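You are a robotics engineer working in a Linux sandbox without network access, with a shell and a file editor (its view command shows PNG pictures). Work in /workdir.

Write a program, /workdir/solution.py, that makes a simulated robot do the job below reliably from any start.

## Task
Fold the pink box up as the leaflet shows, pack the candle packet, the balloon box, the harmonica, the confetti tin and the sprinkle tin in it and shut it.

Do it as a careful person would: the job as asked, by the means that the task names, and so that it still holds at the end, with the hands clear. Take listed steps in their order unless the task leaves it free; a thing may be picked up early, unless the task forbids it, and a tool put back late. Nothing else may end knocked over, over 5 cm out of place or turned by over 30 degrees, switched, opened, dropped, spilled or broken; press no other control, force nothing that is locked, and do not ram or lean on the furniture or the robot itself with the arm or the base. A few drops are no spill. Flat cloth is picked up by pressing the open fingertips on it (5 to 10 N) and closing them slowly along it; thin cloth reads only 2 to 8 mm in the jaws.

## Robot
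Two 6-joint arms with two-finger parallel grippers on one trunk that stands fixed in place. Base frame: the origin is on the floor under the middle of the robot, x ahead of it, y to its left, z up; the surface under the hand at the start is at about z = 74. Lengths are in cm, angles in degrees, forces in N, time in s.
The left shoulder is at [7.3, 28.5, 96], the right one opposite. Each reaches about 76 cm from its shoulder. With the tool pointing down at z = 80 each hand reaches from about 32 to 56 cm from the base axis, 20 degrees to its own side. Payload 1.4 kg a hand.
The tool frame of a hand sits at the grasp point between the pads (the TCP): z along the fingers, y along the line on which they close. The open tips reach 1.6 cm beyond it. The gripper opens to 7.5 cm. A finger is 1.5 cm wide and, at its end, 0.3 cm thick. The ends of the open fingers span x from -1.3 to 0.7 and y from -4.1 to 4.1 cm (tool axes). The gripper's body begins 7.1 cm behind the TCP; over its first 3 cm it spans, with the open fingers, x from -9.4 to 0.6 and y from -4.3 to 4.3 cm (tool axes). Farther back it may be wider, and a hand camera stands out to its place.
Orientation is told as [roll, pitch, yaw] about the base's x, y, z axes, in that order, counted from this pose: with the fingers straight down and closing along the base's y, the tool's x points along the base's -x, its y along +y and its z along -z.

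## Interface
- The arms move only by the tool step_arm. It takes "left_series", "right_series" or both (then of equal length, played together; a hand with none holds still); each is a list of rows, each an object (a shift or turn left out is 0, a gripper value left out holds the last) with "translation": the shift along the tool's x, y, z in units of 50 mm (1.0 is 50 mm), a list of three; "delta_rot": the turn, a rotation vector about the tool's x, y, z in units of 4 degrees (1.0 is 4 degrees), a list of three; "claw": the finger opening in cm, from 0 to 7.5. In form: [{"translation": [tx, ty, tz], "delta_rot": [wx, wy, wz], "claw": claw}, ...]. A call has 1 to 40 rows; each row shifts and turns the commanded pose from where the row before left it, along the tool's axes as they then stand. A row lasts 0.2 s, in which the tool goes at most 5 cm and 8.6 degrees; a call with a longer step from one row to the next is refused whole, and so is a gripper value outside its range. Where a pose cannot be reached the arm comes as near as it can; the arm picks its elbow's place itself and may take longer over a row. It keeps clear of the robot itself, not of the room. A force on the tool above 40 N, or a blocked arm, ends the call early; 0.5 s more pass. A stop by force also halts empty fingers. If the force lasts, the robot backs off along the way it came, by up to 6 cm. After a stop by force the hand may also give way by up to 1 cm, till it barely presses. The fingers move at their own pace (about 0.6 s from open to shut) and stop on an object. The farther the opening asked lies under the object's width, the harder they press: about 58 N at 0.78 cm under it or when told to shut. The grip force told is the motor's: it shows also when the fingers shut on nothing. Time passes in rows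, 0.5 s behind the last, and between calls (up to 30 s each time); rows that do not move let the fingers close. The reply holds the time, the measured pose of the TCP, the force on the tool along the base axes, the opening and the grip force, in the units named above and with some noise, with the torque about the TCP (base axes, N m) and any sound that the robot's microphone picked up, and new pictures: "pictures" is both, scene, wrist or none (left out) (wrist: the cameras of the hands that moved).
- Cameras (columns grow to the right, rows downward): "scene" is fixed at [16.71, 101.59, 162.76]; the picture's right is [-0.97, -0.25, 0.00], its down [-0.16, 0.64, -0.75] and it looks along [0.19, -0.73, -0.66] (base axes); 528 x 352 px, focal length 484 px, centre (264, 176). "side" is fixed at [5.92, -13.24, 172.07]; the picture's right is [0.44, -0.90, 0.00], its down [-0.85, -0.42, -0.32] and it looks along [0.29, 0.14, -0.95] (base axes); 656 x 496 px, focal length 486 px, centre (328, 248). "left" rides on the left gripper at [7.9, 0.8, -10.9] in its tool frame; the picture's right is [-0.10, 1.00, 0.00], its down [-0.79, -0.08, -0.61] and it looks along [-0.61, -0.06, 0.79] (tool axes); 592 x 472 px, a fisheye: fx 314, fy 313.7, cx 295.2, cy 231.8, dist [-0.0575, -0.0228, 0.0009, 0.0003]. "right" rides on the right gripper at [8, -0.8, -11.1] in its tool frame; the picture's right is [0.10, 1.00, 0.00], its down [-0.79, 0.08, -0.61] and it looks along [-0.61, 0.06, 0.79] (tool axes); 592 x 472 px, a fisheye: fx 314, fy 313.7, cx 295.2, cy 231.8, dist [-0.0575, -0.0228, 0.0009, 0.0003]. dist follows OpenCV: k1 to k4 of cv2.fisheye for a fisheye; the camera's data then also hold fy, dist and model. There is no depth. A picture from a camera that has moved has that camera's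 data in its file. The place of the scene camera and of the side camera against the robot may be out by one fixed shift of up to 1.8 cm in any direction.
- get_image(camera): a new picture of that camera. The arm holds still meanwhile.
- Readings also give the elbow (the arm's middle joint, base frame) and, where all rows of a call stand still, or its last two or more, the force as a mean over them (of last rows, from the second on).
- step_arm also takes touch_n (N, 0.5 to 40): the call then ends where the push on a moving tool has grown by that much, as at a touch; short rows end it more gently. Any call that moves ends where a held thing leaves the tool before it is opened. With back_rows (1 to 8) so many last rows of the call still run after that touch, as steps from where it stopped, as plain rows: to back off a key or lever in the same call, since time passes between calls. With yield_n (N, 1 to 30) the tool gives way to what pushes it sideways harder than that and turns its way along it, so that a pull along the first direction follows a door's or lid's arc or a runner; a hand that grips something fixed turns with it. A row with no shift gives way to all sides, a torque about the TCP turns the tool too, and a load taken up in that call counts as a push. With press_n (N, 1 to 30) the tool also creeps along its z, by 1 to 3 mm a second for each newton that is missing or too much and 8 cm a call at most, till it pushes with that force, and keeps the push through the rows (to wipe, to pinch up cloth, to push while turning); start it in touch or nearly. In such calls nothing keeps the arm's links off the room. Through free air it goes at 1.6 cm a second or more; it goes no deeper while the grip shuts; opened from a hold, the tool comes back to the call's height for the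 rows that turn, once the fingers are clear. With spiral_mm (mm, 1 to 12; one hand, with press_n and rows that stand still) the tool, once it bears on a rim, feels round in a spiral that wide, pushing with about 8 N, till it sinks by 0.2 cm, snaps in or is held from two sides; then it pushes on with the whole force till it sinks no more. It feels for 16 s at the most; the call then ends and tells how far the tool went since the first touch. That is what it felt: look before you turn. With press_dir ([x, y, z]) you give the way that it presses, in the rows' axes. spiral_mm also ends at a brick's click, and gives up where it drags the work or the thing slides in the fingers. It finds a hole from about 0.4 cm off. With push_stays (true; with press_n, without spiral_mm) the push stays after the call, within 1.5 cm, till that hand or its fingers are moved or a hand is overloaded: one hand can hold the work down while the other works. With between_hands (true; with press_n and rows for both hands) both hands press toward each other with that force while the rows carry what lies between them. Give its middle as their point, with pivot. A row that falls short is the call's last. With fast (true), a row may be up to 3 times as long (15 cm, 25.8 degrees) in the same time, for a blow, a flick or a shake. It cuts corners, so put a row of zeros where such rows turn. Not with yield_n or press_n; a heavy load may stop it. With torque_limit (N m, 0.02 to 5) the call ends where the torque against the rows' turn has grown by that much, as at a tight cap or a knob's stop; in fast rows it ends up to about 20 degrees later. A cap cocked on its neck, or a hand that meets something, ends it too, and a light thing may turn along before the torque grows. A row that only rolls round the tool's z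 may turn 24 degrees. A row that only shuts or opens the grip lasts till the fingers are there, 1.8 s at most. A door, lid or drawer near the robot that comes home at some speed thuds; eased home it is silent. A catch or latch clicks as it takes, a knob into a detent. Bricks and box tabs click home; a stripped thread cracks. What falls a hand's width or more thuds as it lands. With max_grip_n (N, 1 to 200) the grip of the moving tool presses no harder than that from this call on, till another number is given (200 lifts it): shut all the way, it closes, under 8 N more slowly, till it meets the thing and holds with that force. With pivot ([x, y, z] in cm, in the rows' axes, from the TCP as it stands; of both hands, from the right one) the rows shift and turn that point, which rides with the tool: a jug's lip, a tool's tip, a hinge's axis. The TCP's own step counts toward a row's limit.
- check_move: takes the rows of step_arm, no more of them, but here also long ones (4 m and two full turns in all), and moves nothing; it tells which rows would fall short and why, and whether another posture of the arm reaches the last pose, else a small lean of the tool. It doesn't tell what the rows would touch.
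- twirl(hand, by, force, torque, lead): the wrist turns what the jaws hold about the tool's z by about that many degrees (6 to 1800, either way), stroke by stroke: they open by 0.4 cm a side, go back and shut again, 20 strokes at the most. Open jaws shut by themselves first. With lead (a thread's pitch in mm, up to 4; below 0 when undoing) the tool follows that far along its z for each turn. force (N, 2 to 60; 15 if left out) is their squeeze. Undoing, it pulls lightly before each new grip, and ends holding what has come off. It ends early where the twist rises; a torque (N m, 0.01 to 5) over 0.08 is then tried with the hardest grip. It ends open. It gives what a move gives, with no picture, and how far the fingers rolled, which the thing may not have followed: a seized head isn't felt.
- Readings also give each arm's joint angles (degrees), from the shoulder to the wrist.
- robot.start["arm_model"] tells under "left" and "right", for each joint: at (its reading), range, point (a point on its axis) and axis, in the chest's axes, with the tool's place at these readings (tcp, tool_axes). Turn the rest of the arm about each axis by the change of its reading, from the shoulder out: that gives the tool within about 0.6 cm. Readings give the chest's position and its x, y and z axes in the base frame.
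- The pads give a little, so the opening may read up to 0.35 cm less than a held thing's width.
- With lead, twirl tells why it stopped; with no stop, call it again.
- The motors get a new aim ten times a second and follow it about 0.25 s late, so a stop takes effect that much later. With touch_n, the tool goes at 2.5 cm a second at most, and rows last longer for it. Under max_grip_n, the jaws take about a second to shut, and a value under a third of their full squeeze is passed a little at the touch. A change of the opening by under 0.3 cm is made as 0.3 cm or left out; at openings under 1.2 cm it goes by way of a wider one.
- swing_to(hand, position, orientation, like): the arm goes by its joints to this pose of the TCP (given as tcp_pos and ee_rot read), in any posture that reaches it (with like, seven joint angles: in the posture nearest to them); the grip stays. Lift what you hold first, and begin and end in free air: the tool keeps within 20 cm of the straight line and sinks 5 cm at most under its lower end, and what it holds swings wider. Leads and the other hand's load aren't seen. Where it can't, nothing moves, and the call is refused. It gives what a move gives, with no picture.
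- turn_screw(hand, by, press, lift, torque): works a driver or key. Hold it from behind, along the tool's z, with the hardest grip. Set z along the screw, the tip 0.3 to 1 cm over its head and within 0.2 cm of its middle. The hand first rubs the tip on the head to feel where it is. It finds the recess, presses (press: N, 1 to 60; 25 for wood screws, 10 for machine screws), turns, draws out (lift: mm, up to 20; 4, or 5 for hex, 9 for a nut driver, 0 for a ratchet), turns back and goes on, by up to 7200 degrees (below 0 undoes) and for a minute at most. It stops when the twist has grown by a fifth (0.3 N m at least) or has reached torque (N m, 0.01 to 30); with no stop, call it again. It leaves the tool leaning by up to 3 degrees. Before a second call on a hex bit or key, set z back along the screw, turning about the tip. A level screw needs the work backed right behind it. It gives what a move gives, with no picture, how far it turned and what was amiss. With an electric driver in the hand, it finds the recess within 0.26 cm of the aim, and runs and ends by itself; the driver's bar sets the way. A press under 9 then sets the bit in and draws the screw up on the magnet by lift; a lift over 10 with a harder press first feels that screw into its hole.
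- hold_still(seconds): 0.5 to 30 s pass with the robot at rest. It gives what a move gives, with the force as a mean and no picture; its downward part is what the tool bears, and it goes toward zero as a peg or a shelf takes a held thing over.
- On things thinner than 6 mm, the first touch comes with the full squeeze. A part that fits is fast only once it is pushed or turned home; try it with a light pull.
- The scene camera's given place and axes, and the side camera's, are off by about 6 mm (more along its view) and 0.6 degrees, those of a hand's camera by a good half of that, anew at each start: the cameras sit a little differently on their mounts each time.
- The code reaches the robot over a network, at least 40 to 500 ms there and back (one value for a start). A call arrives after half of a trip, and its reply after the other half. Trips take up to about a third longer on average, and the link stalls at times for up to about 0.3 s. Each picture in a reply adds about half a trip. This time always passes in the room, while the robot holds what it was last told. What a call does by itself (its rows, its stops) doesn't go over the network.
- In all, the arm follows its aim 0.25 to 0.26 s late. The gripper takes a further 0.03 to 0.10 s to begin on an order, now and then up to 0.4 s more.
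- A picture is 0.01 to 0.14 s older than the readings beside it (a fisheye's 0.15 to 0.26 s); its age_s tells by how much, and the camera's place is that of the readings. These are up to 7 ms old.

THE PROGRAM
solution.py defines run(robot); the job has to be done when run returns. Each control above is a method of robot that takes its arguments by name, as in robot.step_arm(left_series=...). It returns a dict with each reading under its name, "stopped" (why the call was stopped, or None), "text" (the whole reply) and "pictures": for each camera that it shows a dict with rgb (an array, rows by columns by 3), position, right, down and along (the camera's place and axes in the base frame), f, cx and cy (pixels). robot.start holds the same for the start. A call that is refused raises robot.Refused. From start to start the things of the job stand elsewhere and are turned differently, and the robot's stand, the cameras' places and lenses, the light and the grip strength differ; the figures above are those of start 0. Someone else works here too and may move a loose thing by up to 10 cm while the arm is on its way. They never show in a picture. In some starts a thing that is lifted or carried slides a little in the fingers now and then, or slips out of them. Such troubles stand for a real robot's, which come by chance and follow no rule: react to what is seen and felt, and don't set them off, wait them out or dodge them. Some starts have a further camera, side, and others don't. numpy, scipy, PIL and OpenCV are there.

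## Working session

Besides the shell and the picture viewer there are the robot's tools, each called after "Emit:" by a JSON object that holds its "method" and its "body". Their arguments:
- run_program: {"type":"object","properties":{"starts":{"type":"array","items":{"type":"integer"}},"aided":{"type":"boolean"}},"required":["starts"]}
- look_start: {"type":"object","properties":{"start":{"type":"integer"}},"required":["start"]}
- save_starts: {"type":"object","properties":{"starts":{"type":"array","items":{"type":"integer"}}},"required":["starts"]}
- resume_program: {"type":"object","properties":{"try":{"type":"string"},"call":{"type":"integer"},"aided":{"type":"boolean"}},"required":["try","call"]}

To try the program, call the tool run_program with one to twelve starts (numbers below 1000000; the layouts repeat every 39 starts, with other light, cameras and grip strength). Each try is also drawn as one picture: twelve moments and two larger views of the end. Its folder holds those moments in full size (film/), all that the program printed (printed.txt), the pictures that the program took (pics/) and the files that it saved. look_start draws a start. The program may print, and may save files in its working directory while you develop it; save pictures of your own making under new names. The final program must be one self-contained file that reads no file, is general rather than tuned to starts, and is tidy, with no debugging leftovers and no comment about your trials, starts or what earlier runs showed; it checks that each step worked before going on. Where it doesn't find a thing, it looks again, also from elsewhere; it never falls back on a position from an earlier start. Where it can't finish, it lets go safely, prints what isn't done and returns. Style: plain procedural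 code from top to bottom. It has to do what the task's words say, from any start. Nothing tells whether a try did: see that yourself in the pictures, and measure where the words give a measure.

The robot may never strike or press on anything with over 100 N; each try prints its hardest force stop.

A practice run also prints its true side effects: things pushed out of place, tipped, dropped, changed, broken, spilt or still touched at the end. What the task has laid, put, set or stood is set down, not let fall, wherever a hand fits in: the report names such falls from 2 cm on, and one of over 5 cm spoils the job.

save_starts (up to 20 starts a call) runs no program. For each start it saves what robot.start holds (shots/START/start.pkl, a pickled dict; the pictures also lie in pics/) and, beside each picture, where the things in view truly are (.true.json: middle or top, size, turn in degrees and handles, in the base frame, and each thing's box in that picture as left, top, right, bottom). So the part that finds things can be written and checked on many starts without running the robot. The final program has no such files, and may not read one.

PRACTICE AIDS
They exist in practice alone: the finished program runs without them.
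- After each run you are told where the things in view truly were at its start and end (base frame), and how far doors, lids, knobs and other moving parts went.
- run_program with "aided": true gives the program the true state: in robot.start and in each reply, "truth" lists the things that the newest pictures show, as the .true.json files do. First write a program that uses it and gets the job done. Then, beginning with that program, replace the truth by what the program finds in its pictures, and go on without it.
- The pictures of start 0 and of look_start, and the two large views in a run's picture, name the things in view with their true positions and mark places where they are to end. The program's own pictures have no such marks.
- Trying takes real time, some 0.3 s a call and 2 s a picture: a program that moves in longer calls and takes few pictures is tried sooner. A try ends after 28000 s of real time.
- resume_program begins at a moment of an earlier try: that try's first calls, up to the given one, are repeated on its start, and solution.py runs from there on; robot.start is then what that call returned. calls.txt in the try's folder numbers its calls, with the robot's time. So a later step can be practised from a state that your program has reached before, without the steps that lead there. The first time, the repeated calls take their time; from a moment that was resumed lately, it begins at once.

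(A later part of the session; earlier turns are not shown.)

```bash
cd /workdir && cat src/4_fold.py
```

```text
# ---------------------------------------------------------------- folding with one hand

WIDTH = {'sideL': 3.9, 'sideR': 3.9, 'wingL': 2.88, 'wingR': 2.88, 'flap': 3., 'hood': 4.38}


def tip(flip, y=0.):
    return np.array([-.2, y * flip, 1.6])


def jaws(K, rise, place, flip, y=0., lean=0.):
    """Pose with the jaws across the crease K and a fingertip at a place of its cross-section.

    The hand stands at the angle rise over the unfolded panel and leans along the crease by lean;
    y picks the fingertip: half the opening, negative for the inner one.
    """
    return K @ at(rx(rise - 90) @ ry(lean) @ rz(90 - 90 * flip) @ DOWN, place, tip(flip, y))


def corner(lean):
    """How much deeper than its middle the lower corner of a leaning fingertip lies."""
    return .85 * sin(abs(lean))


def come(hand, pose, claw, *panels, height=6., or_else=()):
    """Hovers over pose(), which follows the box, looks, and comes down to it."""
    for _ in range(3):
        first = pose()
        hover(hand, first, claw, height)
        look(hand, *panels, or_else=or_else)
        if gap(first, pose())[0] < 2:
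            break
    go(hand, shift(pose(), [0, 0, 1]))
    go(hand, pose(), step=.6)


def pin(K, flip, rise, claw, depth, z=.07, force=0., pull=0., step=.9, rows=1, grip=True, **options):
    """Queues a pose of the left hand in which its inner fingertip presses the card at a depth behind the crease."""
    go('left', jaws(K, rise, [0, -depth, z], flip, -claw / 2), push=K[:3, :3] @ [0, -pull, -force], point=tip(flip, -claw / 2),
       claw=claw if grip else None, step=step, rows=rows, **options)


def pin_force(name):
    """How hard to pin the card; near the shoulder the joints' friction adds much to the force that is read."""
    return np.interp(np.linalg.norm((crease(name)[:3, 3] - shoulder('left'))[:2]), (20, 34), (21, 26))


def prise(name, flip, grip, level):
    """Gets a flat panel's edge off the table: the jaws squeeze it toward the crease and roll."""
    K, claw = crease(name), WIDTH[name] + 2.1
    force, pull = (31, 4) if name == 'flap' else (pin_force(name), 2)
    pin(K, flip, level, claw, 1.3, z=1)
    settle('left')
    pin(K, flip, level, claw, 1.3, step=.5)
    pin(K, flip, level, claw, 1.3, force=force, step=.5, rows=6)
    send()
    pin(K, flip, level, claw - .9, 1., force=force, pull=pull, step=2, grip=False)
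    go('left', push=None, claw=0)
    send(rest=4, max_grip_n=grip)
    rise = 122 if name == 'hood' else 114
    while rise > 100 and ease('left', jaws(K, rise, [0, -1, 0], flip, -claw / 2)) < 0:
        rise -= 2
    pin(K, flip, rise, opening('left'), 1., force=force, pull=pull, step=.4, rows=8, grip=False)
    arm['left']['claw'] = opening('left')
    pin(K, flip, rise, claw, 1., z=1.5, step=1)
    pin(K, flip, 90, 7.5, 2.4, z=2.5, step=2)
    send()
    go('left', rows=1)
    send(max_grip_n=200, rest=0)


def stroke(name, flip, peak):
    """Bends a raised panel further: the inner fingertip pins the card while the outer pad carries the edge round.

    The pad keeps the same spot on the edge all the way, since it would jam in sliding. Returns the angle aimed at.
    """
    K, width, start = crease(name), WIDTH[name], angle(name)
    steep = start > 55 and peak > 115
    over = .9 if steep else width * sin(start)
    lead = .25 if 18 < start and not steep else 0
    depth = 5.2 if steep else min(6.8 - width * cos(start), 4. if 'side' in name else 3. if name == 'hood' else 3.5)
    force = pin_force(name)

    def touch(a):
        c = over - lead * min(1, (a - start) / 50)
        _, y, z = polar(width, a) + [0, depth - .3, -.27]
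        rise = 90 + atan(z, y) - np.degrees(np.arcsin(min(c / np.hypot(y, z), 1)))
        if a < rise:
            return rise, np.sqrt(max(y * y + z * z - c * c, 0)) - .15
        _, y, z = polar(width - c, a) + [0, depth - .3, 0]
        return 90 + atan(z, y), np.hypot(y, z) - .15

    top = start
    while top < (peak if start > 18 or name == 'hood' else start + min(42, 28 + start)):
        rise, claw = touch(top + 1)
        if rise > 125 or ease('left', jaws(K, rise, [0, -depth, 0], flip, -claw / 2)) < 0:
            break
        top += 1
    wide = min(7.5, width * cos(start) + depth + .7 + steep)
    pin(K, flip, 88, wide, depth, z=1.5, step=2)
    pin(K, flip, 88, wide, depth, step=.5)
    pin(K, flip, 88, wide, depth, force=force, step=.5, rows=6)
    send()
    if steep:
        pin(K, flip, touch(start)[0], wide, depth, force=force)
    else:
        pin(K, flip, 88, depth - .45 + width * cos(start), depth, force=force, pull=3, step=.5, rows=2)
    for a in np.linspace(start, top, max(3, int((top - start) / 15)) + 1)[1:]:
        load = np.interp(a, (90, 135), (force, 17)) if peak > 115 else force
        pin(K, flip, *touch(a), depth, force=load, pull=np.interp(a, (100, 160), (5 if 'wing' in name else 4, 0)),
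            most_sag=15.5 if 'wing' in name else 12.5)
    if top > 150:
        claw = touch(180)[1]
        for rise, z in ((90, .2), (87, .1), (86.5, .05)):
            go('left', jaws(K, rise, [0, -depth, z], flip, -claw / 2), push=[0, 0, -20], point=tip(flip), claw=claw, step=.9, rows=2)
    for a in np.arange(top, 95, -22)[1:]:
        pin(K, flip, *touch(a), depth, force=load)
    pin(K, flip, touch(min(top, 110))[0], 7.5, depth, force=load, rows=4)
    pin(K, flip, 90, 7.5, depth, z=1.5, step=1)
    pin(K, flip, 90, 7.5, depth, z=2.5, step=2)
    send()
    return top


def bending_ease(name, flip):
    upright, *tilted = (ease('left', jaws(crease(name), rise, [0, y, z], flip))
                        for rise, y, z in ((88, 1.4, 2.5), (106, -1, 0), (120, -1, 0)))
    return min(upright, tilted[0]) + max(tilted[1], 0) / 5


def best_flip(name):
    return max((1, -1), key=lambda flip: bending_ease(name, flip))


def bend(name, peak, goal, place=None, slack=3.):
    """Bends a panel of the flat blank up, stroke by stroke, till it rests at the angle goal; the box is kept near place."""
    if place:
        bring(*place)
    flip, grips = best_flip(name), cycle({'flap': (24, 28, 20), 'hood': (19, 23, 16)}.get(name, (17, 21, 14)))
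    levels = cycle((86.5, 86.5, 83, 89.5))
    peaks = cycle(peak + np.array([2, 5, 8, 11]) if name == 'flap' else [peak])

    def ready():
        return jaws(crease(name), 90, [0, -2.4, 2.5], flip, -3.75)

    def done():
        if gap(arm['left']['aim'], ready())[0] > 3.5:
            come('left', ready, 7.5, height=4)
            send()
        look('left', name)
        return angle(name) >= goal

    def action():
        if place and np.linalg.norm(world['box'][:2, 3] - place[:2]) > slack:
            bring(*place)
        elif angle(name) < 4:
            prise(name, flip, next(grips), next(levels))
        else:
            stroke(name, flip, next(peaks) if angle(name) > 33 else min(peak, 114))

    insist(f'folding the {name}', done, action, tries=24)
    lift_off('left', 5)


def carry(name, box):
    """Slides the box to another place, holding it by a raised side; near the shoulder the hand may have to end more upright."""
    rise = min(90, angle(name) + 33)
    claw = min(5.6, 3.9 * sin(max(rise - angle(name), 0)) + 2.6)
    deep = .7 + claw * cos(rise) / sin(rise) / 1.5
    there = box @ inv(world['box']) @ crease(name)

    def grip(flip, off=0., out=deep):
        return jaws(crease(name), rise, polar(out, rise, off), flip)

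    def laid(flip, more, off=0., out=deep):
        return jaws(there, rise + more, polar(out, rise + more, off), flip)

    flip, more = choose('left', lambda flip, more: [grip(flip), laid(flip, more)], (0, (90 - rise) / 2))
    come('left', lambda: grip(flip, claw / 2 - .9, 4.5), claw, height=3)
    go('left', grip(flip, claw / 2 - .9), step=1.2)
    go('left', grip(flip, .3), claw=1.6, step=.4)
    go('left', grip(flip), claw=0)
    wait('left', 2)
    send()
    if not .03 < opening('left') < 1:
        raise Trouble('the side is not between the fingers')
    go('left', laid(flip, more), push=[0, 0, -1], step=2, rows=3)
    wait('left', 2)
    go('left', laid(flip, more, claw / 2 - .9, deep + .2), claw=claw, step=1, rows=3)
    go('left', above('left', laid(flip, more, claw / 2 - .9, 5), 2.5))
    send()
    world['box'] = box
    look('left', name)


def bring(x, y, yaw=0, within=2.):
    """Puts the box at a place unless it is there already; taking hold of a low side shoves it, which is allowed for."""
    box, name = frame(rz(yaw), [x, y, TABLE]), 'sideL' if angle('sideL') > 25 else 'sideR'
    miss = -crease(name)[:3, 1] * np.interp(angle(name), (30, 55), (2.3, 0))

    def action():
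        aim = shift(box, -miss)
        carry(name, aim)
        miss[:] = np.clip(world['box'] - aim, -2.5, 2.5)[:3, 3]

    insist('moving the box', lambda: gap(box, world['box'])[0] < within and gap(box, world['box'])[1] < 3 * within, action)


def sweep_ear(end):
    """Swings a front ear in: one fingertip pins the floor near its corner and the other goes round it."""
    sx, name = (-1 if end == 'L' else 1), 'front ear' + end

    def pose(heading, claw, flip, z=0.):
        out = np.array([sx * cos(heading), -sin(heading), 0])
        K = world['box'] @ frame(np.c_[np.cross(out, [0, 0, 1]), out, [0, 0, 1]], [sx * 7.45, -4.33, .2 + z])
        return jaws(K, 94, [0, 0, 0], flip, -claw / 2)

    flip, _ = choose('left', lambda flip, _: [pose(heading, 4, flip) for heading in (38, 100)], (0,))
    come('left', lambda: pose(38, 7.5, flip), 7.5)
    go('left', push=[0, 0, -25], point=tip(flip, -3.75), step=.5, rows=3)
    send()
    for heading, claw in ((48, 6.), (65, 5.), (85, 3.5), (100, 2.), (100, .8)):
        go('left', pose(heading, claw, flip), push=[0, 0, -25], point=tip(flip, -claw / 2), claw=claw, step=.5)
    send()
    go('left', pose(100, 6, flip), push=[0, 0, -25], point=tip(flip, -3), claw=6, step=.9, rows=3)
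    go('left', pose(100, 6, flip, 1), step=1)
    go('left', pose(100, 6, flip, 7))
    send()
    look('left', name)


# ---------------------------------------------------------------- the front wall, with both hands

FALLEN = [{'front': front, 'top': 50, 'inner': inner, 'sideL': 55, 'sideR': 55, 'front earL': 61, 'front earR': 61}
          for front, inner in ((30, 0), (48, 0), (48, 20))]
SPRUNG = {'front': 51, 'top': 42, 'inner': 52, 'sideL': 65, 'sideR': 65, 'front earL': 75, 'front earR': 75}
FRONT_FLIP, FRONT_LEAN = -1, 30


def swing(hand, K, pose, point, goal, force, skew, stride=18):
    """Pushes a panel round its crease; pose(a) puts the finger on it at angle a, and the push grows while the panel lags."""
    def spoke(T):
        return put(inv(K) @ T, point)[1:]

    grid = np.arange(goal - 160, goal + 40, 5.)
    table = np.degrees(np.unwrap([np.arctan2(*spoke(pose(a))[::-1]) for a in grid]))

    def reached():
        return float(np.interp((atan(*spoke(where(hand))[::-1]) - table[20] + 180) % 360 - 180 + table[20], table, grid))

    now, push = reached(), force / 2
    for k in range(28):
        aim = min(goal, now + (stride if k else stride / 2))
        direction = polar(-push * np.tan(np.radians(skew(now))), np.interp((now + aim) / 2, grid, table), -push)
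        go(hand, pose(aim), push=K[:3, :3] @ direction, point=point, step=.6, rows=4)
        send(may_stall=True)
        now = reached()
        if now > goal - 4:
            break
        lag = 1.5 * np.radians(aim - now) * np.hypot(*spoke(where(hand)))
        push = float(np.clip(push + (0 if k else force / 2) + np.clip(lag, -.7, 1.3), 0, 14))
    return now


def anchor():
    """The left hand pins the back of the floor, leaning away from the right one."""
    def pose():
        return jaws(world['box'] @ frame(rz(180), [1, 3.5, THICK]), 128, [0, 0, .15], -1, 0, 5)

    come('left', pose, 0, or_else=[SPRUNG, *FALLEN] if angle('front') > 12 else [])
    go('left', push=[0, 0, -22], step=.5, rows=3)
    send()


def front_jaws(rise, y, z, claw, side=1):
    """Pose of the right hand with its outer (side 1) or inner fingertip at a place before the front crease."""
    return jaws(crease('front'), rise, np.r_[0, y, z] + polar(corner(FRONT_LEAN), rise), FRONT_FLIP, side * claw / 2, FRONT_LEAN)


def front_step(rise, y, z, pull=0., lift=0., claw=7.5, side=1, **options):
    go('right', front_jaws(rise, y, z, claw, side), push=crease('front')[:3, :3] @ [0, -pull, lift],
       point=tip(FRONT_FLIP, side * claw / 2), claw=claw, step=.6, **options)


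def crease_front():
    """The right hand takes the hood and pulls the front wall up by it, so that a finger finds room under the wall."""
    def pose(a, out=0.):
        rise = a + np.interp(a, (0, 75), (52, 22))
        return jaws(crease('front'), rise, polar(WALL, a) + polar(1.1 + corner(FRONT_LEAN) + out, rise), FRONT_FLIP, 0, FRONT_LEAN)

    come('right', lambda: pose(angle('front'), 3.8), 4.5, height=2)
    go('right', pose(angle('front')), claw=2.6, step=.9)
    settle('right')
    go('right', claw=0)
    wait('right', 3)
    send()
    if not .03 < opening('right') < 1:
        raise Trouble('the hood is not between the fingers')
    peak = swing('right', crease('front'), pose, (0, 0, 1.6), 75, 4, lambda a: 0)
    for a in (55, 35):
        go('right', pose(a), step=.6)
    go('right', claw=5, step=1, rows=3)
    go('right', pose(35, 4.5), claw=7.5)
    world['angles'].update(front=.5 * (peak - 15), top=45)
    if peak < 60:
        raise Trouble('the front wall has not come up')


def hold_front():
    """The right hand's outer finger holds the front wall upright while the inner one pins the floor."""
    come('right', lambda: front_jaws(66, 5, 1.5, 7.5), 7.5, height=5)
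    extra = np.zeros(6)
    for rise, y, z, pull, lift, claw in ((66, 4.2, .7, 0, 0, 7.5), (70, 2.3, .7, 0, 0, 7.5), (82, 1.9, 1.1, 3, 1.5, 7.5),
                                         (90, 1., 1.3, 5, 1, 6.4), (91, .05, 1., 6, 0, 5.4), (91, .05, .3, 6, 0, 5.4)):
        front_step(rise, y, z, pull, lift, claw, more=extra)
        send()
        extra = extra + .6 * lack('right')
    front_step(91, -5.35, .13, 6, -17, 5.4, -1, more=extra, rows=4)
    front_step(91, -5.35, .13, 0, -17, 5.4, -1, rows=2)
    send()
    world['angles'].update({'front': 87, 'sideL': 53, 'sideR': 54, 'front earL': 105, 'front earR': 105})


def stand_near_side(beyond):
    """Stands the near side upright, so that its ear slips under the wall top."""
    def pose(y, z=2.7):
        return jaws(crease('sideL', 4.2), 90, [0, y, z], 1, 0, 45)

    come('left', lambda: pose(1.8), 4.6, height=5, or_else=[{'front': 48, 'front earL': 61, 'front earR': 61}])
    if angle('front') < 70:
        raise Trouble('the front wall has slipped off the finger')
    settle('left')
    go('left', pose(-beyond), claw=3.6, step=.4, push=crease('sideL')[:3, :3] @ [0, -2, 0])
    wait('left', 2)
    go('left', pose(.6, 3), claw=4, step=.6)
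    go('left', pose(1., 7))
    send()
    world['angles'].update({'sideL': 75, 'front earL': 95})


def stand_far_side():
    """Stands the far side upright likewise, with one fingertip on the floor."""
    def pose(claw, z=.13):
        return jaws(crease('sideR', -4.2), 92, [0, -4.2, z + corner(32)], -1, -claw / 2, -32)

    def press(claw, pull=0., **options):
        go('left', pose(claw), push=crease('sideR')[:3, :3] @ [0, -pull, -22], point=tip(-1, -claw / 2), claw=claw, **options)

    come('left', lambda: pose(7.5, 1), 7.5, 'sideL')
    settle('left')
    go('left', pose(7.5), step=.5)
    press(7.5, step=.5, rows=4)
    press(4.3, 3, step=.4)
    send()
    press(7.5, 3, step=.8, rows=3)
    lift_off('left')
    world['angles'].update({'sideR': 78, 'front earR': 94})
    look('left', 'sideR')


def stand_sides():
    for beyond in (1.5, 1.9, 2.3):
        if angle('sideL') < 74.5:
            stand_near_side(beyond)
        stand_far_side()
        if min(angle('sideL'), angle('sideR')) >= 74.5:
            return


def roll_hood():
    """The left fingertip rolls the inner wall over the ears, till the right hand's inner finger can take it."""
    K = crease('front') @ frame(p=[-5.8, -.15, 4.1])

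    def pose(a, rise=None, by=(0, 0, 0)):
        place = polar(np.interp(a, (130, 170), (3.3, 2.9)), a) + by
        return jaws(K, rise or np.interp(a, (130, 180, 265), (152, 148, 144)), place, -1, 0, -3) @ frame(rz(12))

    go('left', pose(110, 152, [0, -5, 4]), claw=0, joint=True)
    go('left', pose(118, 152, [0, 0, 1.3]), step=1.5)
    settle('left')
    go('left', pose(125, 152), step=.5)
    send()
    if swing('left', K, pose, tip(-1), 222, 5, lambda a: max(10, 165 - a), stride=16) < 213:
        raise Trouble('the inner wall has not rolled over')


def squeeze_front():
    """The right hand takes the inner wall over from the left one and closes it on the front wall."""
    go('left', push=None, more=-.45 * arm['left']['sag'], rows=3)
    send()
    for claw in (5.4, 3.2):
        front_step(90, .1, .7, claw=claw, rows=4)
        send()
    go('left', step=1, rows=2)
    go('left', shift(arm['left']['aim'], [0, 0, 4]))
    send()
    pinch_front()


def pinch_front():
    for claw in (2.4, 1.7, 1.2, .9):
        front_step(90, .1, .7, claw=claw, rows=2)
    send()
    go('right', claw=0)
    wait('right', 3)
    send(max_grip_n=45)
    if not .7 < opening('right') < 1.1:
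        raise Trouble('the doubled wall is not between the fingers')
    world['angles'].update({**LOCKED, 'top': 72, 'inner': 106})
    world['box'] = world['box'] @ frame(p=[0, put(inv(world['box']) @ where('right'), [0, 0, 1.6])[1] + 6.32, 0])


def regrip_front():
    """Takes hold of a front wall that stands doubled, with its tabs beside their slots."""
    aside('left')
    come('right', lambda: front_jaws(90, 1., .9, 3.6), 3.6)
    front_step(90, .1, .7, claw=3.2, rows=3)
    pinch_front()
    hover('left', ridge_finger(1.5), 0, height=4)


def ridge_finger(z):
    return jaws(crease('front', -6.5), 150, [0, -.3, WALL + .55 + z], -1, 0, -5)


def catch_tabs():
    """The left fingertip bears on the wall top while the right hand eases its grip, so that the tabs drop into their slots."""
    go('left', ridge_finger(1.5))
    go('left', ridge_finger(1))
    settle('left')
    go('left', ridge_finger(0), step=.3)
    go('left', push=[0, 0, -13], rows=6)
    send(may_stall=True)
    go('right', push=[0, 0, -20], rows=5)
    for grip in (45, 24, 14, 9, 6):
        go('right', push=None, claw=0, rows=2)
        send(max_grip_n=grip)
    go('right', rows=3)
    go('right', claw=1.7, step=1, rows=3)
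    go('right', claw=7.5, step=1, rows=5)
    wait('right', 2)
    send(max_grip_n=200)
    lift_off('right', 5.2)
    go('right', shift(arm['right']['aim'], world['box'][:3, :3] @ [0, -9, .5]))
    send()
    lift_off('left', 4)
    send()
    aside('right')


def press_home():
    """Presses the top of the front wall till the tabs click into their slots."""
    def pose(flip, z=0.):
        return jaws(crease('front') @ frame(rz(90), [0, -.45, WALL + .1]), 90, [0, 0, z], flip)

    flip, _ = choose('left', lambda flip, _: [pose(flip)], (0,))
    come('left', lambda: pose(flip, 1.4), 0, or_else=[SPRUNG])
    if angle('inner') < 80:
        raise Trouble('the tabs have not caught')
    settle('left')
    go('left', pose(flip), step=.3)
    for force in (10, 20, 30):
        go('left', push=[0, 0, -force], rows=4)
    send()
    lift_off('left')
    if 'click' in world['heard']:
        world['angles'].update(LOCKED)
    look('left', or_else=[SPRUNG])
    world['locked'] = 'click' in world['heard'] and angle('inner') > 80


def lock_front():
    """Rolls the front wall over the ears and locks it, going on from wherever an earlier attempt has left it."""
    if angle('inner') < 80:
        world['heard'] = ''
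        anchor()
        if angle('front') < 25:
            crease_front()
        hold_front()
        go('left', step=1, rows=2)
        go('left', shift(arm['left']['aim'], world['box'][:3, :3] @ [0, 5, 7]))
        stand_sides()
        roll_hood()
        squeeze_front()
        catch_tabs()
    elif 'click' not in world['heard']:
        regrip_front()
        catch_tabs()
    press_home()


# ---------------------------------------------------------------- the back wall and the lid

def side_grip(flip, out=0.):
    return jaws(crease('sideR', 1.7 + out), 90, [0, 0, 3.1 + out], flip, 0, 45 if flip < 0 else 37)


def hold_side(flip):
    """The right hand takes the far side near the front and holds the box down; with flip 1 it is clear of the lid's way."""
    come('right', lambda: side_grip(flip, 1.5), 3., height=4)
    settle('right')
    go('right', side_grip(flip), step=.6)
    go('right', claw=0)
    wait('right', 3)
    send()
    if not .03 < opening('right') < 1:
        raise Trouble('the side is not between the fingers')
    go('right', push=[0, 0, -10], rows=3)
    send()


def free_side(flip):
    go('right', rows=3)
    go('right', claw=2.5)
    wait('right', 2)
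    go('right', side_grip(flip, 1.8), step=1)
    go('right', shift(side_grip(flip, 3), -5 * world['box'][:3, 1]))
    send()


def tuck_ear(end):
    """Folds a back ear flat against its side, so that it springs back no further than square."""
    sx, name = (-1 if end == 'L' else 1), 'back ear' + end
    start = angle(name) - 38

    def pose(a, flip, lean, z=2.3):
        return jaws(world['box'] @ frame(rz(90), [sx * (9.65 - 2.9 * sin(a)), 6.33 + 2.9 * cos(a), z]), 90, [0, 0, 0], flip, 0, lean)

    leans = (0, 15, -15) if end == 'L' else (0, 15, 25, 35)
    way = choose('left', lambda *way: [pose(start, *way, 9), pose(start, *way), pose(90, *way), pose(155, *way)], leans)
    come('left', lambda: pose(start, *way), 0)
    settle('left')
    axes = world['box'][:3, :3]
    for a in np.linspace(start, 150, 9)[1:]:
        go('left', pose(a, *way), step=1., push=axes @ [-sx * cos(a), -sin(a), 0])
    go('left', pose(157, *way), push=axes @ [sx * 2.5, 0, 0], rows=2)
    send()
    go('left', pose(140, *way), rows=2)
    go('left', pose(140, *way, 9))
    go('left', claw=7.5, rows=3)
    wait('left', 2)
    world['angles'][name] = 90
    look('left', name)


def lid_pose(total):
    """The lid's pose when it has turned by so much in all: the back wall stands up first."""
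    back = min(total, 88)
    return world['box'] @ folded({'back': back, 'lid': total - back})['lid']


def lid_turn():
    return angle('back') + angle('lid')


def lift_lid():
    """Raises back wall and lid by a wing, far enough for a finger to get under them."""
    def pose(total, flip, z=1.1):
        return jaws(lid_pose(total) @ frame(rz(90), [-9.22, 17.5, 0]), 90, [0, 0, z], flip, 0, 35)

    flip, _ = choose('left', lambda flip, _: [pose(total, flip) for total in (0, 30, 56)], (0,))
    come('left', lambda: pose(lid_turn(), flip), 3)
    settle('left')
    go('left', claw=0)
    wait('left', 4)
    send(max_grip_n=20)
    for total in np.linspace(lid_turn(), 56, 11)[1:]:
        go('left', pose(total, flip), step=1.5, push=lid_pose(total)[:3, 2] * 1.5)
    for total in (49, 42, 35):
        go('left', pose(total, flip), step=1.5)
    go('left', claw=3)
    wait('left', 2)
    go('left', pose(35, flip, 7))
    send(max_grip_n=200)
    world['angles'].update(back=12)
    look('left', 'back')


def lid_finger(total, flip, lean, off=0.):
    """Pose of the left hand with its fingertips on the outside of the lid, near the flap."""
    rise, inward = np.interp(total, (30, 170), (55, 63)), np.interp(total, (100, 140), (2.3, 3))
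    place = put(inv(world['box']) @ lid_pose(total), [0, 23, 0]) - polar(inward, max(total, rise + 23), -.3 - off)
    return jaws(world['box'], rise, place, flip, 0, lean)


def push_lid(goal, last):
    """Puts a finger behind the lid and pushes it round to goal. Returns the flip and lean, which serve up to last."""
    way = choose('left', lambda *way: [lid_finger(total, *way) for total in (lid_turn(), goal, last)], (0, 15, -15, 30, -30))
    come('left', lambda: lid_finger(lid_turn(), *way, 2.5), 0)
    go('left', lid_finger(lid_turn(), *way, 1), step=1.5)
    for total in np.linspace(lid_turn(), goal, int((goal - lid_turn()) / 10) + 2)[1:]:
        go('left', lid_finger(total, *way), push=lid_pose(total)[:3, 2] * 2, step=1.2)
    send()
    return way


def stand_lid():
    """Creases the back wall and the lid, and lets them spring back to where they rest."""
    way = push_lid(115, 115)
    for total in (110, 90, 70, 55):
        go('left', lid_finger(total, *way), step=1.5)
    go('left', lid_finger(55, *way, 3))
    lift_off('left')
    go('left', claw=7.5, rows=3)
    world['angles'].update(back=42, lid=7)
    look('left', 'back')


def horn(rise, flip, depth=.8, by=(0, 0, 0)):
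    """Pose and opening of the right hand with its inner finger hooked over the front wall like a shoehorn."""
    claw = (.8 * cos(rise) + .93) / sin(rise) + .2
    return jaws(world['box'] @ frame(rz(180), [0, -5.85, 4.18]), rise, polar(-depth, rise) + by, flip, -claw / 2), claw


def hook_front():
    flip, _ = choose('right', lambda flip, _: [horn(38, flip)[0], horn(68, flip)[0]], (0,))
    come('right', lambda: horn(38, flip, by=(0, 3, 1.5))[0], horn(38, flip)[1], height=3)
    go('right', horn(38, flip, by=(0, .7, .4))[0], step=1)
    settle('right')
    go('right', horn(38, flip, by=(0, -.3, .3))[0], step=.4)
    send()
    world['box'] = shift(world['box'], .15 * world['box'][:3, 1])
    go('right', horn(38, flip)[0], rows=3)
    send()
    return flip


def shut_lid():
    """The left hand lowers the lid while the right one guides the flap in behind the front wall."""
    def lower(total, down, back=.3, rows=3):
        go('left', shift(lid_finger(total, *way), back * world['box'][:3, 1]), push=[0, 0, -down], step=.8, rows=rows)
        send()

    def guide(rise):
        pose, claw = horn(rise, flip)
        go('right', pose, push=2 * world['box'][:3, 1], point=(0, 0, -2), claw=claw, step=.5, rows=3)
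        send()

    def stuck():
        return (where('left') - arm['left']['aim'])[2, 3]

    def reached():
        return 170 + (lid_finger(170, *way) - where('left'))[2, 3] / .163

    hold_side(1)
    way = push_lid(142, 175)
    free_side(1)
    lower(150, 1, 0)
    world['angles'].update(back=86, lid=64)
    flip = hook_front()
    lower(156, 1, 0)
    for rise in (48, 58, 68):
        guide(rise)
    for total in (158, 163, 168, 172, 174, 176, 178, 180):
        lower(total, 2.5)
        if stuck() > (.7 if total < 165 else 2):
            guide(77)
            lower(total + 2, 2.5)
        elif total == 168:
            guide(68)
        if reached() > 170.5 or stuck() > 2.6:
            break
    last = 180 if reached() > 168 else int(reached()) + 6
    lower(max(last - 6, reached() + 1), 2)
    go('right', horn(60, flip, depth=-.7)[0], claw=2.2, step=.5, rows=4)
    go('right', horn(60, flip, depth=-4)[0])
    send()
    if last == 180:
        lower(180, 3)
        lower(180, 7)
    for total in (180, 177, 172, 165, 155, 135, 115, 95):
        if total <= last:
            lower(total, 0, rows=2)
    go('left', lid_finger(95, *way, 3))
    lift_off('left')
    go('right', claw=7.5)
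    lift_off('right', 5)
    world['angles'].update(back=50, lid=45)
    aside('left')


def lid_is_shut():
    """Whether the box has the outline of a shut one, and none of the coloured things shows."""
    states = [{'back': back, 'lid': lid, 'flap': flap}
              for back, lid, flap in ((87, 95, 84), (85, 78, 60), (83, 55, 55), (60, 50, 55), (45, 25, 55))]
    showing = set(find_things(review('right', or_else=states), eye('right'))) - {'harmonica'}
    if lid_turn() < 173 or showing:
        world['angles']['lid'] = min(angle('lid'), 80)
        look('right', 'back', 'lid')
        return False
    return True
```

```bash
cd /workdir && cat src/1_arm.py
```

```text
"""Folds the pink mailer box from its flat blank, packs five party things into it and shuts it.

Lengths are in cm, angles in degrees, forces in N; poses are 4 x 4 matrices.
The box's frame lies under the middle of its floor, with x along the front wall and y toward the lid.
"""
from contextlib import suppress
from itertools import cycle, product

import cv2
import numpy as np
from scipy.ndimage import map_coordinates
from scipy.optimize import least_squares
from scipy.spatial.transform import Rotation

HANDS = ('left', 'right')
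SIGN = {'left': -1, 'right': 1}
TABLE = 74.0

robot = None
arm = {hand: {'base': np.zeros(3)} for hand in HANDS}      # calibration, aim and queued rows of each arm
world = {'angles': {}, 'things': {}, 'shots': [], 'tried': []}     # the latest reply and all that has been seen


class Trouble(Exception):
    """A move or a look went wrong; the step may be tried again."""


class Unfinished(Exception):
    """A step could not be done."""


# ---------------------------------------------------------------- geometry

def sin(a):
    return np.sin(np.radians(a))


def cos(a):
    return np.cos(np.radians(a))


def atan(y, x):
    return np.degrees(np.arctan2(y, x))


def rx(a):
    return np.array([[1, 0, 0], [0, cos(a), -sin(a)], [0, sin(a), cos(a)]])


def ry(a):
    return np.array([[cos(a), 0, sin(a)], [0, 1, 0], [-sin(a), 0, cos(a)]])


def rz(a):
    return np.array([[cos(a), -sin(a), 0], [sin(a), cos(a), 0], [0, 0, 1]])


def turn(vector):
    return cv2.Rodrigues(np.radians(np.array(vector, float)))[0]


def rotvec(R):
    return np.degrees(Rotation.from_matrix(R).as_rotvec())


def frame(R=np.eye(3), p=(0, 0, 0)):
    T = np.eye(4)
    T[:3, :3], T[:3, 3] = R, p
    return T


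def inv(T):
    return frame(T[:3, :3].T, -T[:3, :3].T @ T[:3, 3])


def put(T, points):
    return np.asarray(points, float) @ T[:3, :3].T + T[:3, 3]


def shift(T, by):
    return frame(T[:3, :3], T[:3, 3] + by)


def at(R, place, point=(0, 0, 1.6)):
    """The pose with axes R that has its own point (the fingertips) at a place."""
    return frame(R, np.asarray(place, float) - R @ np.asarray(point, float))


def gap(A, B):
    return np.linalg.norm(A[:3, 3] - B[:3, 3]), np.linalg.norm(rotvec(A[:3, :3].T @ B[:3, :3]))


def blend(A, B, s, about=(0, 0, 1.6)):
    R = A[:3, :3] @ turn(s * rotvec(A[:3, :3].T @ B[:3, :3]))
    return at(R, (1 - s) * put(A, about) + s * put(B, about), about)


def yaw_of(T):
    return atan(T[1, 0], T[0, 0])


# ---------------------------------------------------------------- the arms

DOWN = np.diag([-1., 1., -1.])
FLANGE = np.array([[0, 0, 1.], [0, 1, 0], [-1, 0, 0]])
LIMITS = np.array([[-148, 173], [-88, 118], [2, 175], [-88, 88], [2, 178], [-118, 118.]])
STIFFNESS = np.radians([80, 80, 80, 10, 10, 10.])       # N m per degree
PLAY = np.array([.25, .75, .45, .38, .4, .4])           # how far friction lets a joint trail
BACKLASH = np.array([-.15, -.05, 0, 0, -.05, -.05])

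# Forearm, wrist and hand as balls (x, y, z, radius); the last two are the fingers.
BALLS = [np.array([(x, 0, 5 + x / 24, 4.) for x in np.linspace(2, 24.5, 7)]),
         np.array([(7.4, 0, 5, 4.3), (3.5, 0, 3, 3.8), (7.4, 0, 0, 4.2)]),
         np.array([(-4.4, 0, -13, 3.5), (-4.4, 0, -10, 3.5),
                   *[(x, y, -8.5, 2.2) for x in (-7.5, -4.4, -1.3) for y in (-3, 3)],
                   (8, 0, -11.5, 2.5), (4, 0, -12, 1.5), (-2, 0, -4.5, 2.5), (-.7, 0, -1.5, 1.3)])]
RADII = np.concatenate([b[:, 3] for b in BALLS])


def other(hand):
    return HANDS[hand == 'left']


def shoulder(hand):
    return np.array([6., -30. * SIGN[hand], 96.]) + arm[hand]['base']


def bearing(hand, place):
    return atan(place[1] - shoulder(hand)[1], place[0] - shoulder(hand)[0])


def links(hand, q):
    """Frames of forearm, wrist and tool, and a point on and the axis of each joint."""
    g = SIGN[hand]
    A = rz(g * q[0])
    B = A @ ry(q[1])
    C = B @ ry(q[2] - 90)
    D = C @ ry(q[3])
    E = D @ rz(-g * (q[4] - 90))
    F = E @ rx(g * q[5])
    p2 = shoulder(hand) + A @ [2, 0, 0]
    p3 = p2 + B @ [0, 0, 26.4]
    p4 = p3 + C @ [24.5, 0, 6.]
    p5 = p4 + D @ [7.4, 0, 0]
    frames = [frame(C, p3), frame(D, p4), frame(F @ FLANGE, p5 + F @ [16.63, 0, -4.4])]
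    axes = np.array([[0, 0, g], A[:, 1], A[:, 1], A[:, 1], -g * D[:, 2], g * E[:, 0]])
    return frames, np.array([shoulder(hand), p2, p3, p4, p5, p5]), axes


def pose_of(hand, q):
    return links(hand, q)[0][2]


def pose_told(hand, q):
    """The pose that the robot tells, and is to be told, for joint readings."""
    return shift(pose_of(hand, q), -arm[hand]['base'])


def joints_told(hand, T):
    return joints_of(hand, shift(T, arm[hand]['base']))


def joints_of(hand, T):
    """Joint angles for a tool pose, or None where it is too far."""
    g = SIGN[hand]
    F = T[:3, :3] @ FLANGE.T
    wrist = T[:3, 3] - F @ [16.63, 0, -4.4] - shoulder(hand)
    swing = atan(wrist[1], wrist[0])
    G = rz(-swing) @ F
    side = np.degrees(np.arcsin(np.clip(G[1, 0], -1, 1)))
    pitch = (atan(-G[2, 0], G[0, 0]) + 100) % 360 - 100
    X = (ry(pitch) @ rz(side)).T @ G
    u = np.hypot(wrist[0], wrist[1]) - 2 - 7.4 * cos(pitch)
    v = wrist[2] + 7.4 * sin(pitch)
    upper, fore = 26.4, np.hypot(24.5, 6)
    c = (u * u + v * v - upper ** 2 - fore ** 2) / (2 * upper * fore)
    if abs(c) > 1:
        return None
    elbow = np.degrees(np.arccos(c))
    q2 = atan(u, v) - atan(fore * sin(elbow), upper + fore * c)
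    q3 = elbow + atan(6, 24.5)
    return np.array([g * swing, q2, q3, pitch - q2 - q3 + 90, 90 - g * side, g * atan(X[2, 1], X[1, 1])])


def margin(q):
    return -99 if q is None else float(np.min(np.minimum(q - LIMITS[:, 0], LIMITS[:, 1] - q)))


def balls(hand, q):
    return np.concatenate([put(T, b[:, :3]) for T, b in zip(links(hand, q)[0], BALLS)])


def clearance(hand, q):
    """Room between an arm and the other one."""
    A, B = balls(hand, q), balls(other(hand), joints_of(other(hand), arm[other(hand)]['aim']))
    return float((np.linalg.norm(A[:, None] - B[None], axis=2) - RADII[:, None] - RADII).min())


def trunk_room(hand, q):
    """Room between a hand and the plate that the arms stand on; the camera may pass over its edge."""
    x, _, z = (balls(hand, q - arm[hand]['offset']) - arm[hand]['base']).T
    x[-4:-2] += np.interp(z[-4:-2], (86, 88.5, 89.5), (0, 5, 14))
    return (x - RADII)[7:].min() - 17


def ease(hand, T):
    """How comfortably a hand takes a pose: below 0 it cannot, from 15 on it is at ease."""
    q = joints_of(hand, T)
    if q is None:
        return -99
    table_room = (balls(hand, q)[:-2, 2] - RADII[:-2]).min() - TABLE - .3
    return min(15, margin(q), q[2] - 25, 3 * clearance(hand, q), 6 * trunk_room(hand, q), 10 * table_room)


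def choose(hand, poses, leans=(0, 15, 30, 38, -15, -30)):
    """The flip and lean of the hand at which all of poses(flip, lean) are easiest."""
    ways = [(flip, lean) for flip in (1, -1) for lean in leans]
    return max(ways, key=lambda way: min(ease(hand, T) for T in poses(*way)) - abs(way[1]) / 10)


def tool(heading, lean=0, tilt=0, spin=0):
    return rz(heading) @ ry(-lean) @ rx(tilt) @ rz(spin) @ DOWN


def read_joints(hand):
    now = world['now']
    roll, pitch, yaw = now[hand + '_ee_rot']
    q = joints_told(hand, frame(rz(yaw) @ ry(pitch) @ rx(roll) @ DOWN, now[hand + '_tcp_pos']))
    coarse = np.delete(np.array(now[hand + '_joint angles'], float), 2)
    return q if q is not None and np.abs(q - coarse).max() < .5 else coarse


def true_joints(hand):
    return read_joints(hand) + arm[hand]['offset'] + BACKLASH * arm[hand]['way']


def where(hand):
    return pose_of(hand, true_joints(hand))


def opening(hand):
    return world['now'][hand + '_grip_width']


def friction(q):
    return np.array([.25, .42 + .45 * max(0, sin(q[1])), .45, .38, .4, .4])


def sag(hand, q, force, point):
    """The joints' deflection while a point of the tool exerts a force."""
    frames, points, axes = links(hand, q)
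    return (axes * np.cross(put(frames[2], point) - points, force)).sum(1) / 100 / STIFFNESS


# ---------------------------------------------------------------- moving

def row_between(A, B):
    D = inv(A) @ B
    return {'translation': (D[:3, 3] / 5).tolist(), 'delta_rot': (rotvec(D[:3, :3]) / 4).tolist()}


def rows_between(A, B, least=1):
    distance, angle = gap(A, B)
    count = max(least, int(max(distance / 4.9, angle / 8.4)) + 1)
    way = [blend(A, B, s, (0, 0, 0)) for s in np.linspace(0, 1, count + 1)]
    return [row_between(a, b) for a, b in zip(way, way[1:])]


def row_pose(row):
    return frame(turn(4 * np.array(row['delta_rot'])), 5 * np.array(row['translation']))


def still():
    return {'translation': [0., 0., 0.], 'delta_rot': [0., 0., 0.]}


def rest_here(hand):
    """Takes the place where the arm stands as its command."""
    arm[hand].update(command=pose_told(hand, read_joints(hand)), aim=where(hand), sag=np.zeros(6), lead=np.zeros(6), rows=[])


def sync(hand):
    """Gives the arm a command that is known exactly."""
    q = read_joints(hand)
    T = pose_told(hand, q)
    rest_here(hand)
    try:
        world['now'] = robot.swing_to(hand=hand, position=T[:3, 3].tolist(), like=np.insert(q, 2, 0).tolist(),
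                                      orientation=Rotation.from_matrix(T[:3, :3] @ DOWN).as_euler('xyz', degrees=True).tolist())
    except robot.Refused:
        pass


def go(hand, T=None, push=(0, 0, 0), point=(0, 0, 1.6), claw=None, step=3., rows=1, joint=False, more=0, most_sag=12.5):
    """Queues rows that take a hand to T, where a point of it exerts the force push (None: the same as before).

    The joints are soft, so the command leads each one by its friction and by its sag under that force.
    In steps under 2 cm the fingers move along with the rows, else they start at once.
    """
    a = arm[hand]
    A = a['aim']
    T = A if T is None else T
    qa, qb = joints_of(hand, A), joints_of(hand, T)
    if margin(qb) < 0 or qa is None:
        raise Trouble(f'the {hand} hand cannot reach its aim')
    sag0, claw0, last = a['sag'], a['claw'], qa + a['sag']
    sag1 = more + (sag0 if push is None else sag(hand, qb, np.asarray(push, float), point))
    sag1 = sag1 / max(1, np.abs(sag1).max() / most_sag)
    while trunk_room(hand, qb + sag1) < min(1.5, trunk_room(hand, qb) - .1):
        sag1 = .93 * sag1

    def between(s):
        return pose_of(hand, qa + (qb - qa) * s) if joint else blend(A, T, s)

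    fine = [between(s) for s in np.linspace(0, 1, 9)]
    longest = max(max(d / step, t / 5.5) for d, t in map(gap, fine, fine[1:]))
    count = max(rows, int(np.ceil(8 * longest)), int(np.ceil(np.abs(sag1 - sag0).max() / 2.5)))
    shares = [i / count for i in range(1, count + 1)]
    if step >= 2 and count >= 3:
        shares[-1:] = [1 - .4 / count, 1 - .1 / count, 1]
    for s in shares:
        q = joints_of(hand, between(s))
        if margin(q) < 0:
            raise Trouble(f'the {hand} hand cannot pass on its way')
        q = q + sag0 + (sag1 - sag0) * s
        a['lead'] = np.clip(a['lead'] + 6 * (q - last), -PLAY, PLAY)
        command = pose_told(hand, q - a['offset'] + a['lead'] / PLAY * (friction(q) - BACKLASH))
        a['rows'] += rows_between(a['command'], command)
        a['command'], last = command, q
        if claw is not None:
            a['rows'][-1]['claw'] = a['claw'] = float(np.clip(claw if step >= 2 else claw0 + (claw - claw0) * s, 0, 7.5))
    a.update(aim=T, sag=sag1, way=a['lead'] / PLAY)


def wait(hand, rows=1):
    arm[hand]['rows'] += [still() for _ in range(rows)]


def command_before(hand, rows):
    """The command as it stands while the last rows are not yet played."""
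    command = arm[hand]['command']
    for row in rows[::-1]:
        command = command @ inv(row_pose(row))
    return command


def rejoin(hand, done, left):
    """Rows that lead back into a series which ended early."""
    rows = rows_between(pose_told(hand, read_joints(hand)), command_before(hand, left), 4)
    claws = [row['claw'] for row in done if 'claw' in row]
    if claws:
        rows[-1]['claw'] = claws[-1]
    return rows + left


def send(rest=1, may_stall=False, **options):
    """Plays the queued rows of both hands. After a stall that is allowed for, the way back to the command is queued."""
    queue = {hand: arm[hand]['rows'] for hand in HANDS if arm[hand]['rows']}
    for hand in queue:
        arm[hand]['rows'] = []
    for _ in range(12):
        if not queue:
            return
        count = max(map(len, queue.values())) + rest
        queue = {hand: rows + [still()] * (count - len(rows)) for hand, rows in queue.items()}
        try:
            world['now'] = robot.step_arm(**{hand + '_series': rows[:40] for hand, rows in queue.items()}, **options)
        except robot.Refused as why:
            for hand in queue:
                arm[hand]['rows'] = queue[hand]
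            raise Trouble(f'a move was refused: {why}')
        world['heard'] += str(world['now'].get('heard') or '')
        why = world['now']['stopped'] or next((str(v) for k, v in world['now'].items() if 'out of reach' in k), None)
        if not why:
            queue, rest = {hand: rows[40:] for hand, rows in queue.items() if count > 40}, 0
        elif 'left the tool' in why and not world.get('carrying'):
            done = int(why.split()[3])
            for hand in HANDS:
                if hand in queue or np.abs(arm[hand]['sag']).max() > .3:
                    queue[hand] = rejoin(hand, queue.get(hand, [])[:done], queue.get(hand, [])[done:])
                else:
                    rest_here(hand)
        elif 'blocked' in why and may_stall:
            for hand in sorted(HANDS, key=lambda hand: hand in queue):
                send()
                arm[hand]['rows'] = rejoin(hand, [], [])
            return
        else:
            break
    for hand in HANDS:
        if world['now']['stopped']:
            rest_here(hand)
        elif hand in queue:
            sync(hand)
    raise Trouble(why)


def settle(hand):
    """Corrects each joint by its reading till the free fingertips are where they were sent."""
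    send()
    a = arm[hand]
    for _ in range(3):
        if np.linalg.norm(put(where(hand), [0, 0, 1.6]) - put(a['aim'], [0, 0, 1.6])) < .15:
            return
        q, error, command = read_joints(hand), lack(hand), joints_told(hand, a['command'])
        if command is None:
            return
        large = np.abs(error) > [.08, .12, .12, .25, .25, .3]
        way = np.where(large, np.sign(error), a['way'])
        better = np.where((command - q) * error > 0, command + error, q + error + way * friction(q))
        T = pose_told(hand, np.where(large, better, command))
        a.update(rows=rows_between(a['command'], T), command=T, way=way, lead=way * PLAY)
        send()


def lack(hand):
    return joints_of(hand, arm[hand]['aim']) - true_joints(hand)


def above(hand, T, rise):
    """T raised, leaning outward as far as the reach needs."""
    heading, place = bearing(hand, T[:3, 3]), put(T, [0, 0, 1.6]) + [0, 0, rise]
    for lean in range(0, 60, 3):
        U = at(rz(heading) @ ry(-lean) @ rz(-heading) @ T[:3, :3], place)
        q = joints_of(hand, U)
        if margin(q) > 3 and q[2] > 35:
            return U
    return shift(T, [0, 0, rise])


def lift_off(hand, rise=8):
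    """Unloads a hand and raises it."""
    go(hand, step=1, rows=2)
    go(hand, above(hand, arm[hand]['aim'], rise))


def route(hand, T, claw=None):
    """Goes to T by the joints, bending the way round the other arm if need be."""
    qa, qb = joints_of(hand, arm[hand]['aim']), joints_of(hand, T)
    if qa is None or margin(qb) < 0:
        raise Trouble(f'the {hand} hand cannot reach its aim')
    ways = []
    for aside_by in (0, 5, 10, 15):
        for outward in (0, 7, 14):
            bulge = np.array([-aside_by, outward, -1.3 * outward, .3 * outward, 0, 0])
            way = [qa + (qb - qa) * s + bulge * min(1, 3 * s, 3 - 3 * s) for s in np.linspace(0, 1, 10)]
            room = min(min(2.5, clearance(hand, q), trunk_room(hand, q), margin(q), q[2] - 20) for q in way[1:-1])
            ways.append((room - (aside_by + outward) / 100, way[3::3] if bulge.any() else way[-1:]))
    for q in max(ways, key=lambda way: way[0])[1]:
        go(hand, pose_of(hand, q), claw=claw, joint=True)


def hover(hand, T, claw=None, height=6.):
    """Brings a hand over the pose T, passing high enough over the box."""
    A = arm[hand]['aim']
    card = card_points()
    for level in np.arange(max(TABLE + 9, T[2, 3] + height), TABLE + 26, 3.):
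        start, end = above(hand, A, level - A[2, 3]) if level > A[2, 3] + .5 else A, above(hand, T, level - T[2, 3])
        qa, qb = joints_of(hand, start), joints_of(hand, end)
        if qa is None or qb is None or min(room_over(card, hand, qa + (qb - qa) * s) for s in np.linspace(.1, .9, 9)) > .5:
            break
    if start is not A:
        go(hand, start)
    route(hand, end, claw)
    if level > T[2, 3] + height + 3:
        go(hand, above(hand, T, height))
    send()


def room_over(points, hand, q):
    """Room between a hand, its open fingers included, and some points."""
    tips = put(pose_of(hand, q), [(0, y, z) for y in (-4, 0, 4) for z in (.6, -2)])
    centres, radii = np.r_[balls(hand, q)[7:], tips], np.r_[RADII[7:], np.ones(6)]
    return float((np.linalg.norm(centres[:, None] - points[None], axis=2) - radii[:, None]).min())


def aside(hand):
    """Takes a hand out of the other one's way."""
    place = np.array([32, -38 * SIGN[hand], TABLE + 18])
    hover(hand, frame(tool(bearing(hand, place)), place), height=0)


def recover():
    """After a move that went wrong: sets down what is carried, lets go and takes both hands away."""
    def drop_rows():
        for hand in HANDS:
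            if arm[hand]['rows']:
                arm[hand].update(command=command_before(hand, arm[hand]['rows']), aim=where(hand), rows=[])

    def slacken(hand):
        command = arm[hand]['command']
        rest_here(hand)
        if gap(command, arm[hand]['command'])[0] > 1.5:
            arm[hand]['rows'] = rows_between(command, arm[hand]['command'], 4)
            send()
        else:
            arm[hand]['command'] = command

    def set_down(hand):
        if hand == carrying and opening(hand) > 1.5:
            go(hand, shift(where(hand), [0, 0, TABLE + .8 - put(where(hand), [0, 0, 1.6])[2]]), step=.8)
            send(touch_n=12)

    def let_go(hand):
        if arm[hand]['aim'][2, 3] < TABLE + 12:
            upright = hand != carrying and abs(arm[hand]['aim'][2, 1]) < .35
            go(hand, claw=7.5 if upright else min(7.5, opening(hand) + 1.5))
            wait(hand, 4)
            go(hand, above(hand, arm[hand]['aim'], 8), step=1.5)
            send(max_grip_n=200)

    carrying = world.pop('carrying', None)
    for move, hand in product((slacken, set_down, let_go, sync, aside), HANDS):
        drop_rows()
        with suppress(Trouble):
            move(hand)
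    drop_rows()


def insist(what, done, action, tries=4):
    """Repeats an action till a look shows that it has worked."""
    for attempt in range(tries + 1):
        try:
            if done():
                return
            if attempt < tries:
                action()
        except Trouble as why:
            print(f'{what}: {why}')
            recover()
    raise Unfinished(what)
```

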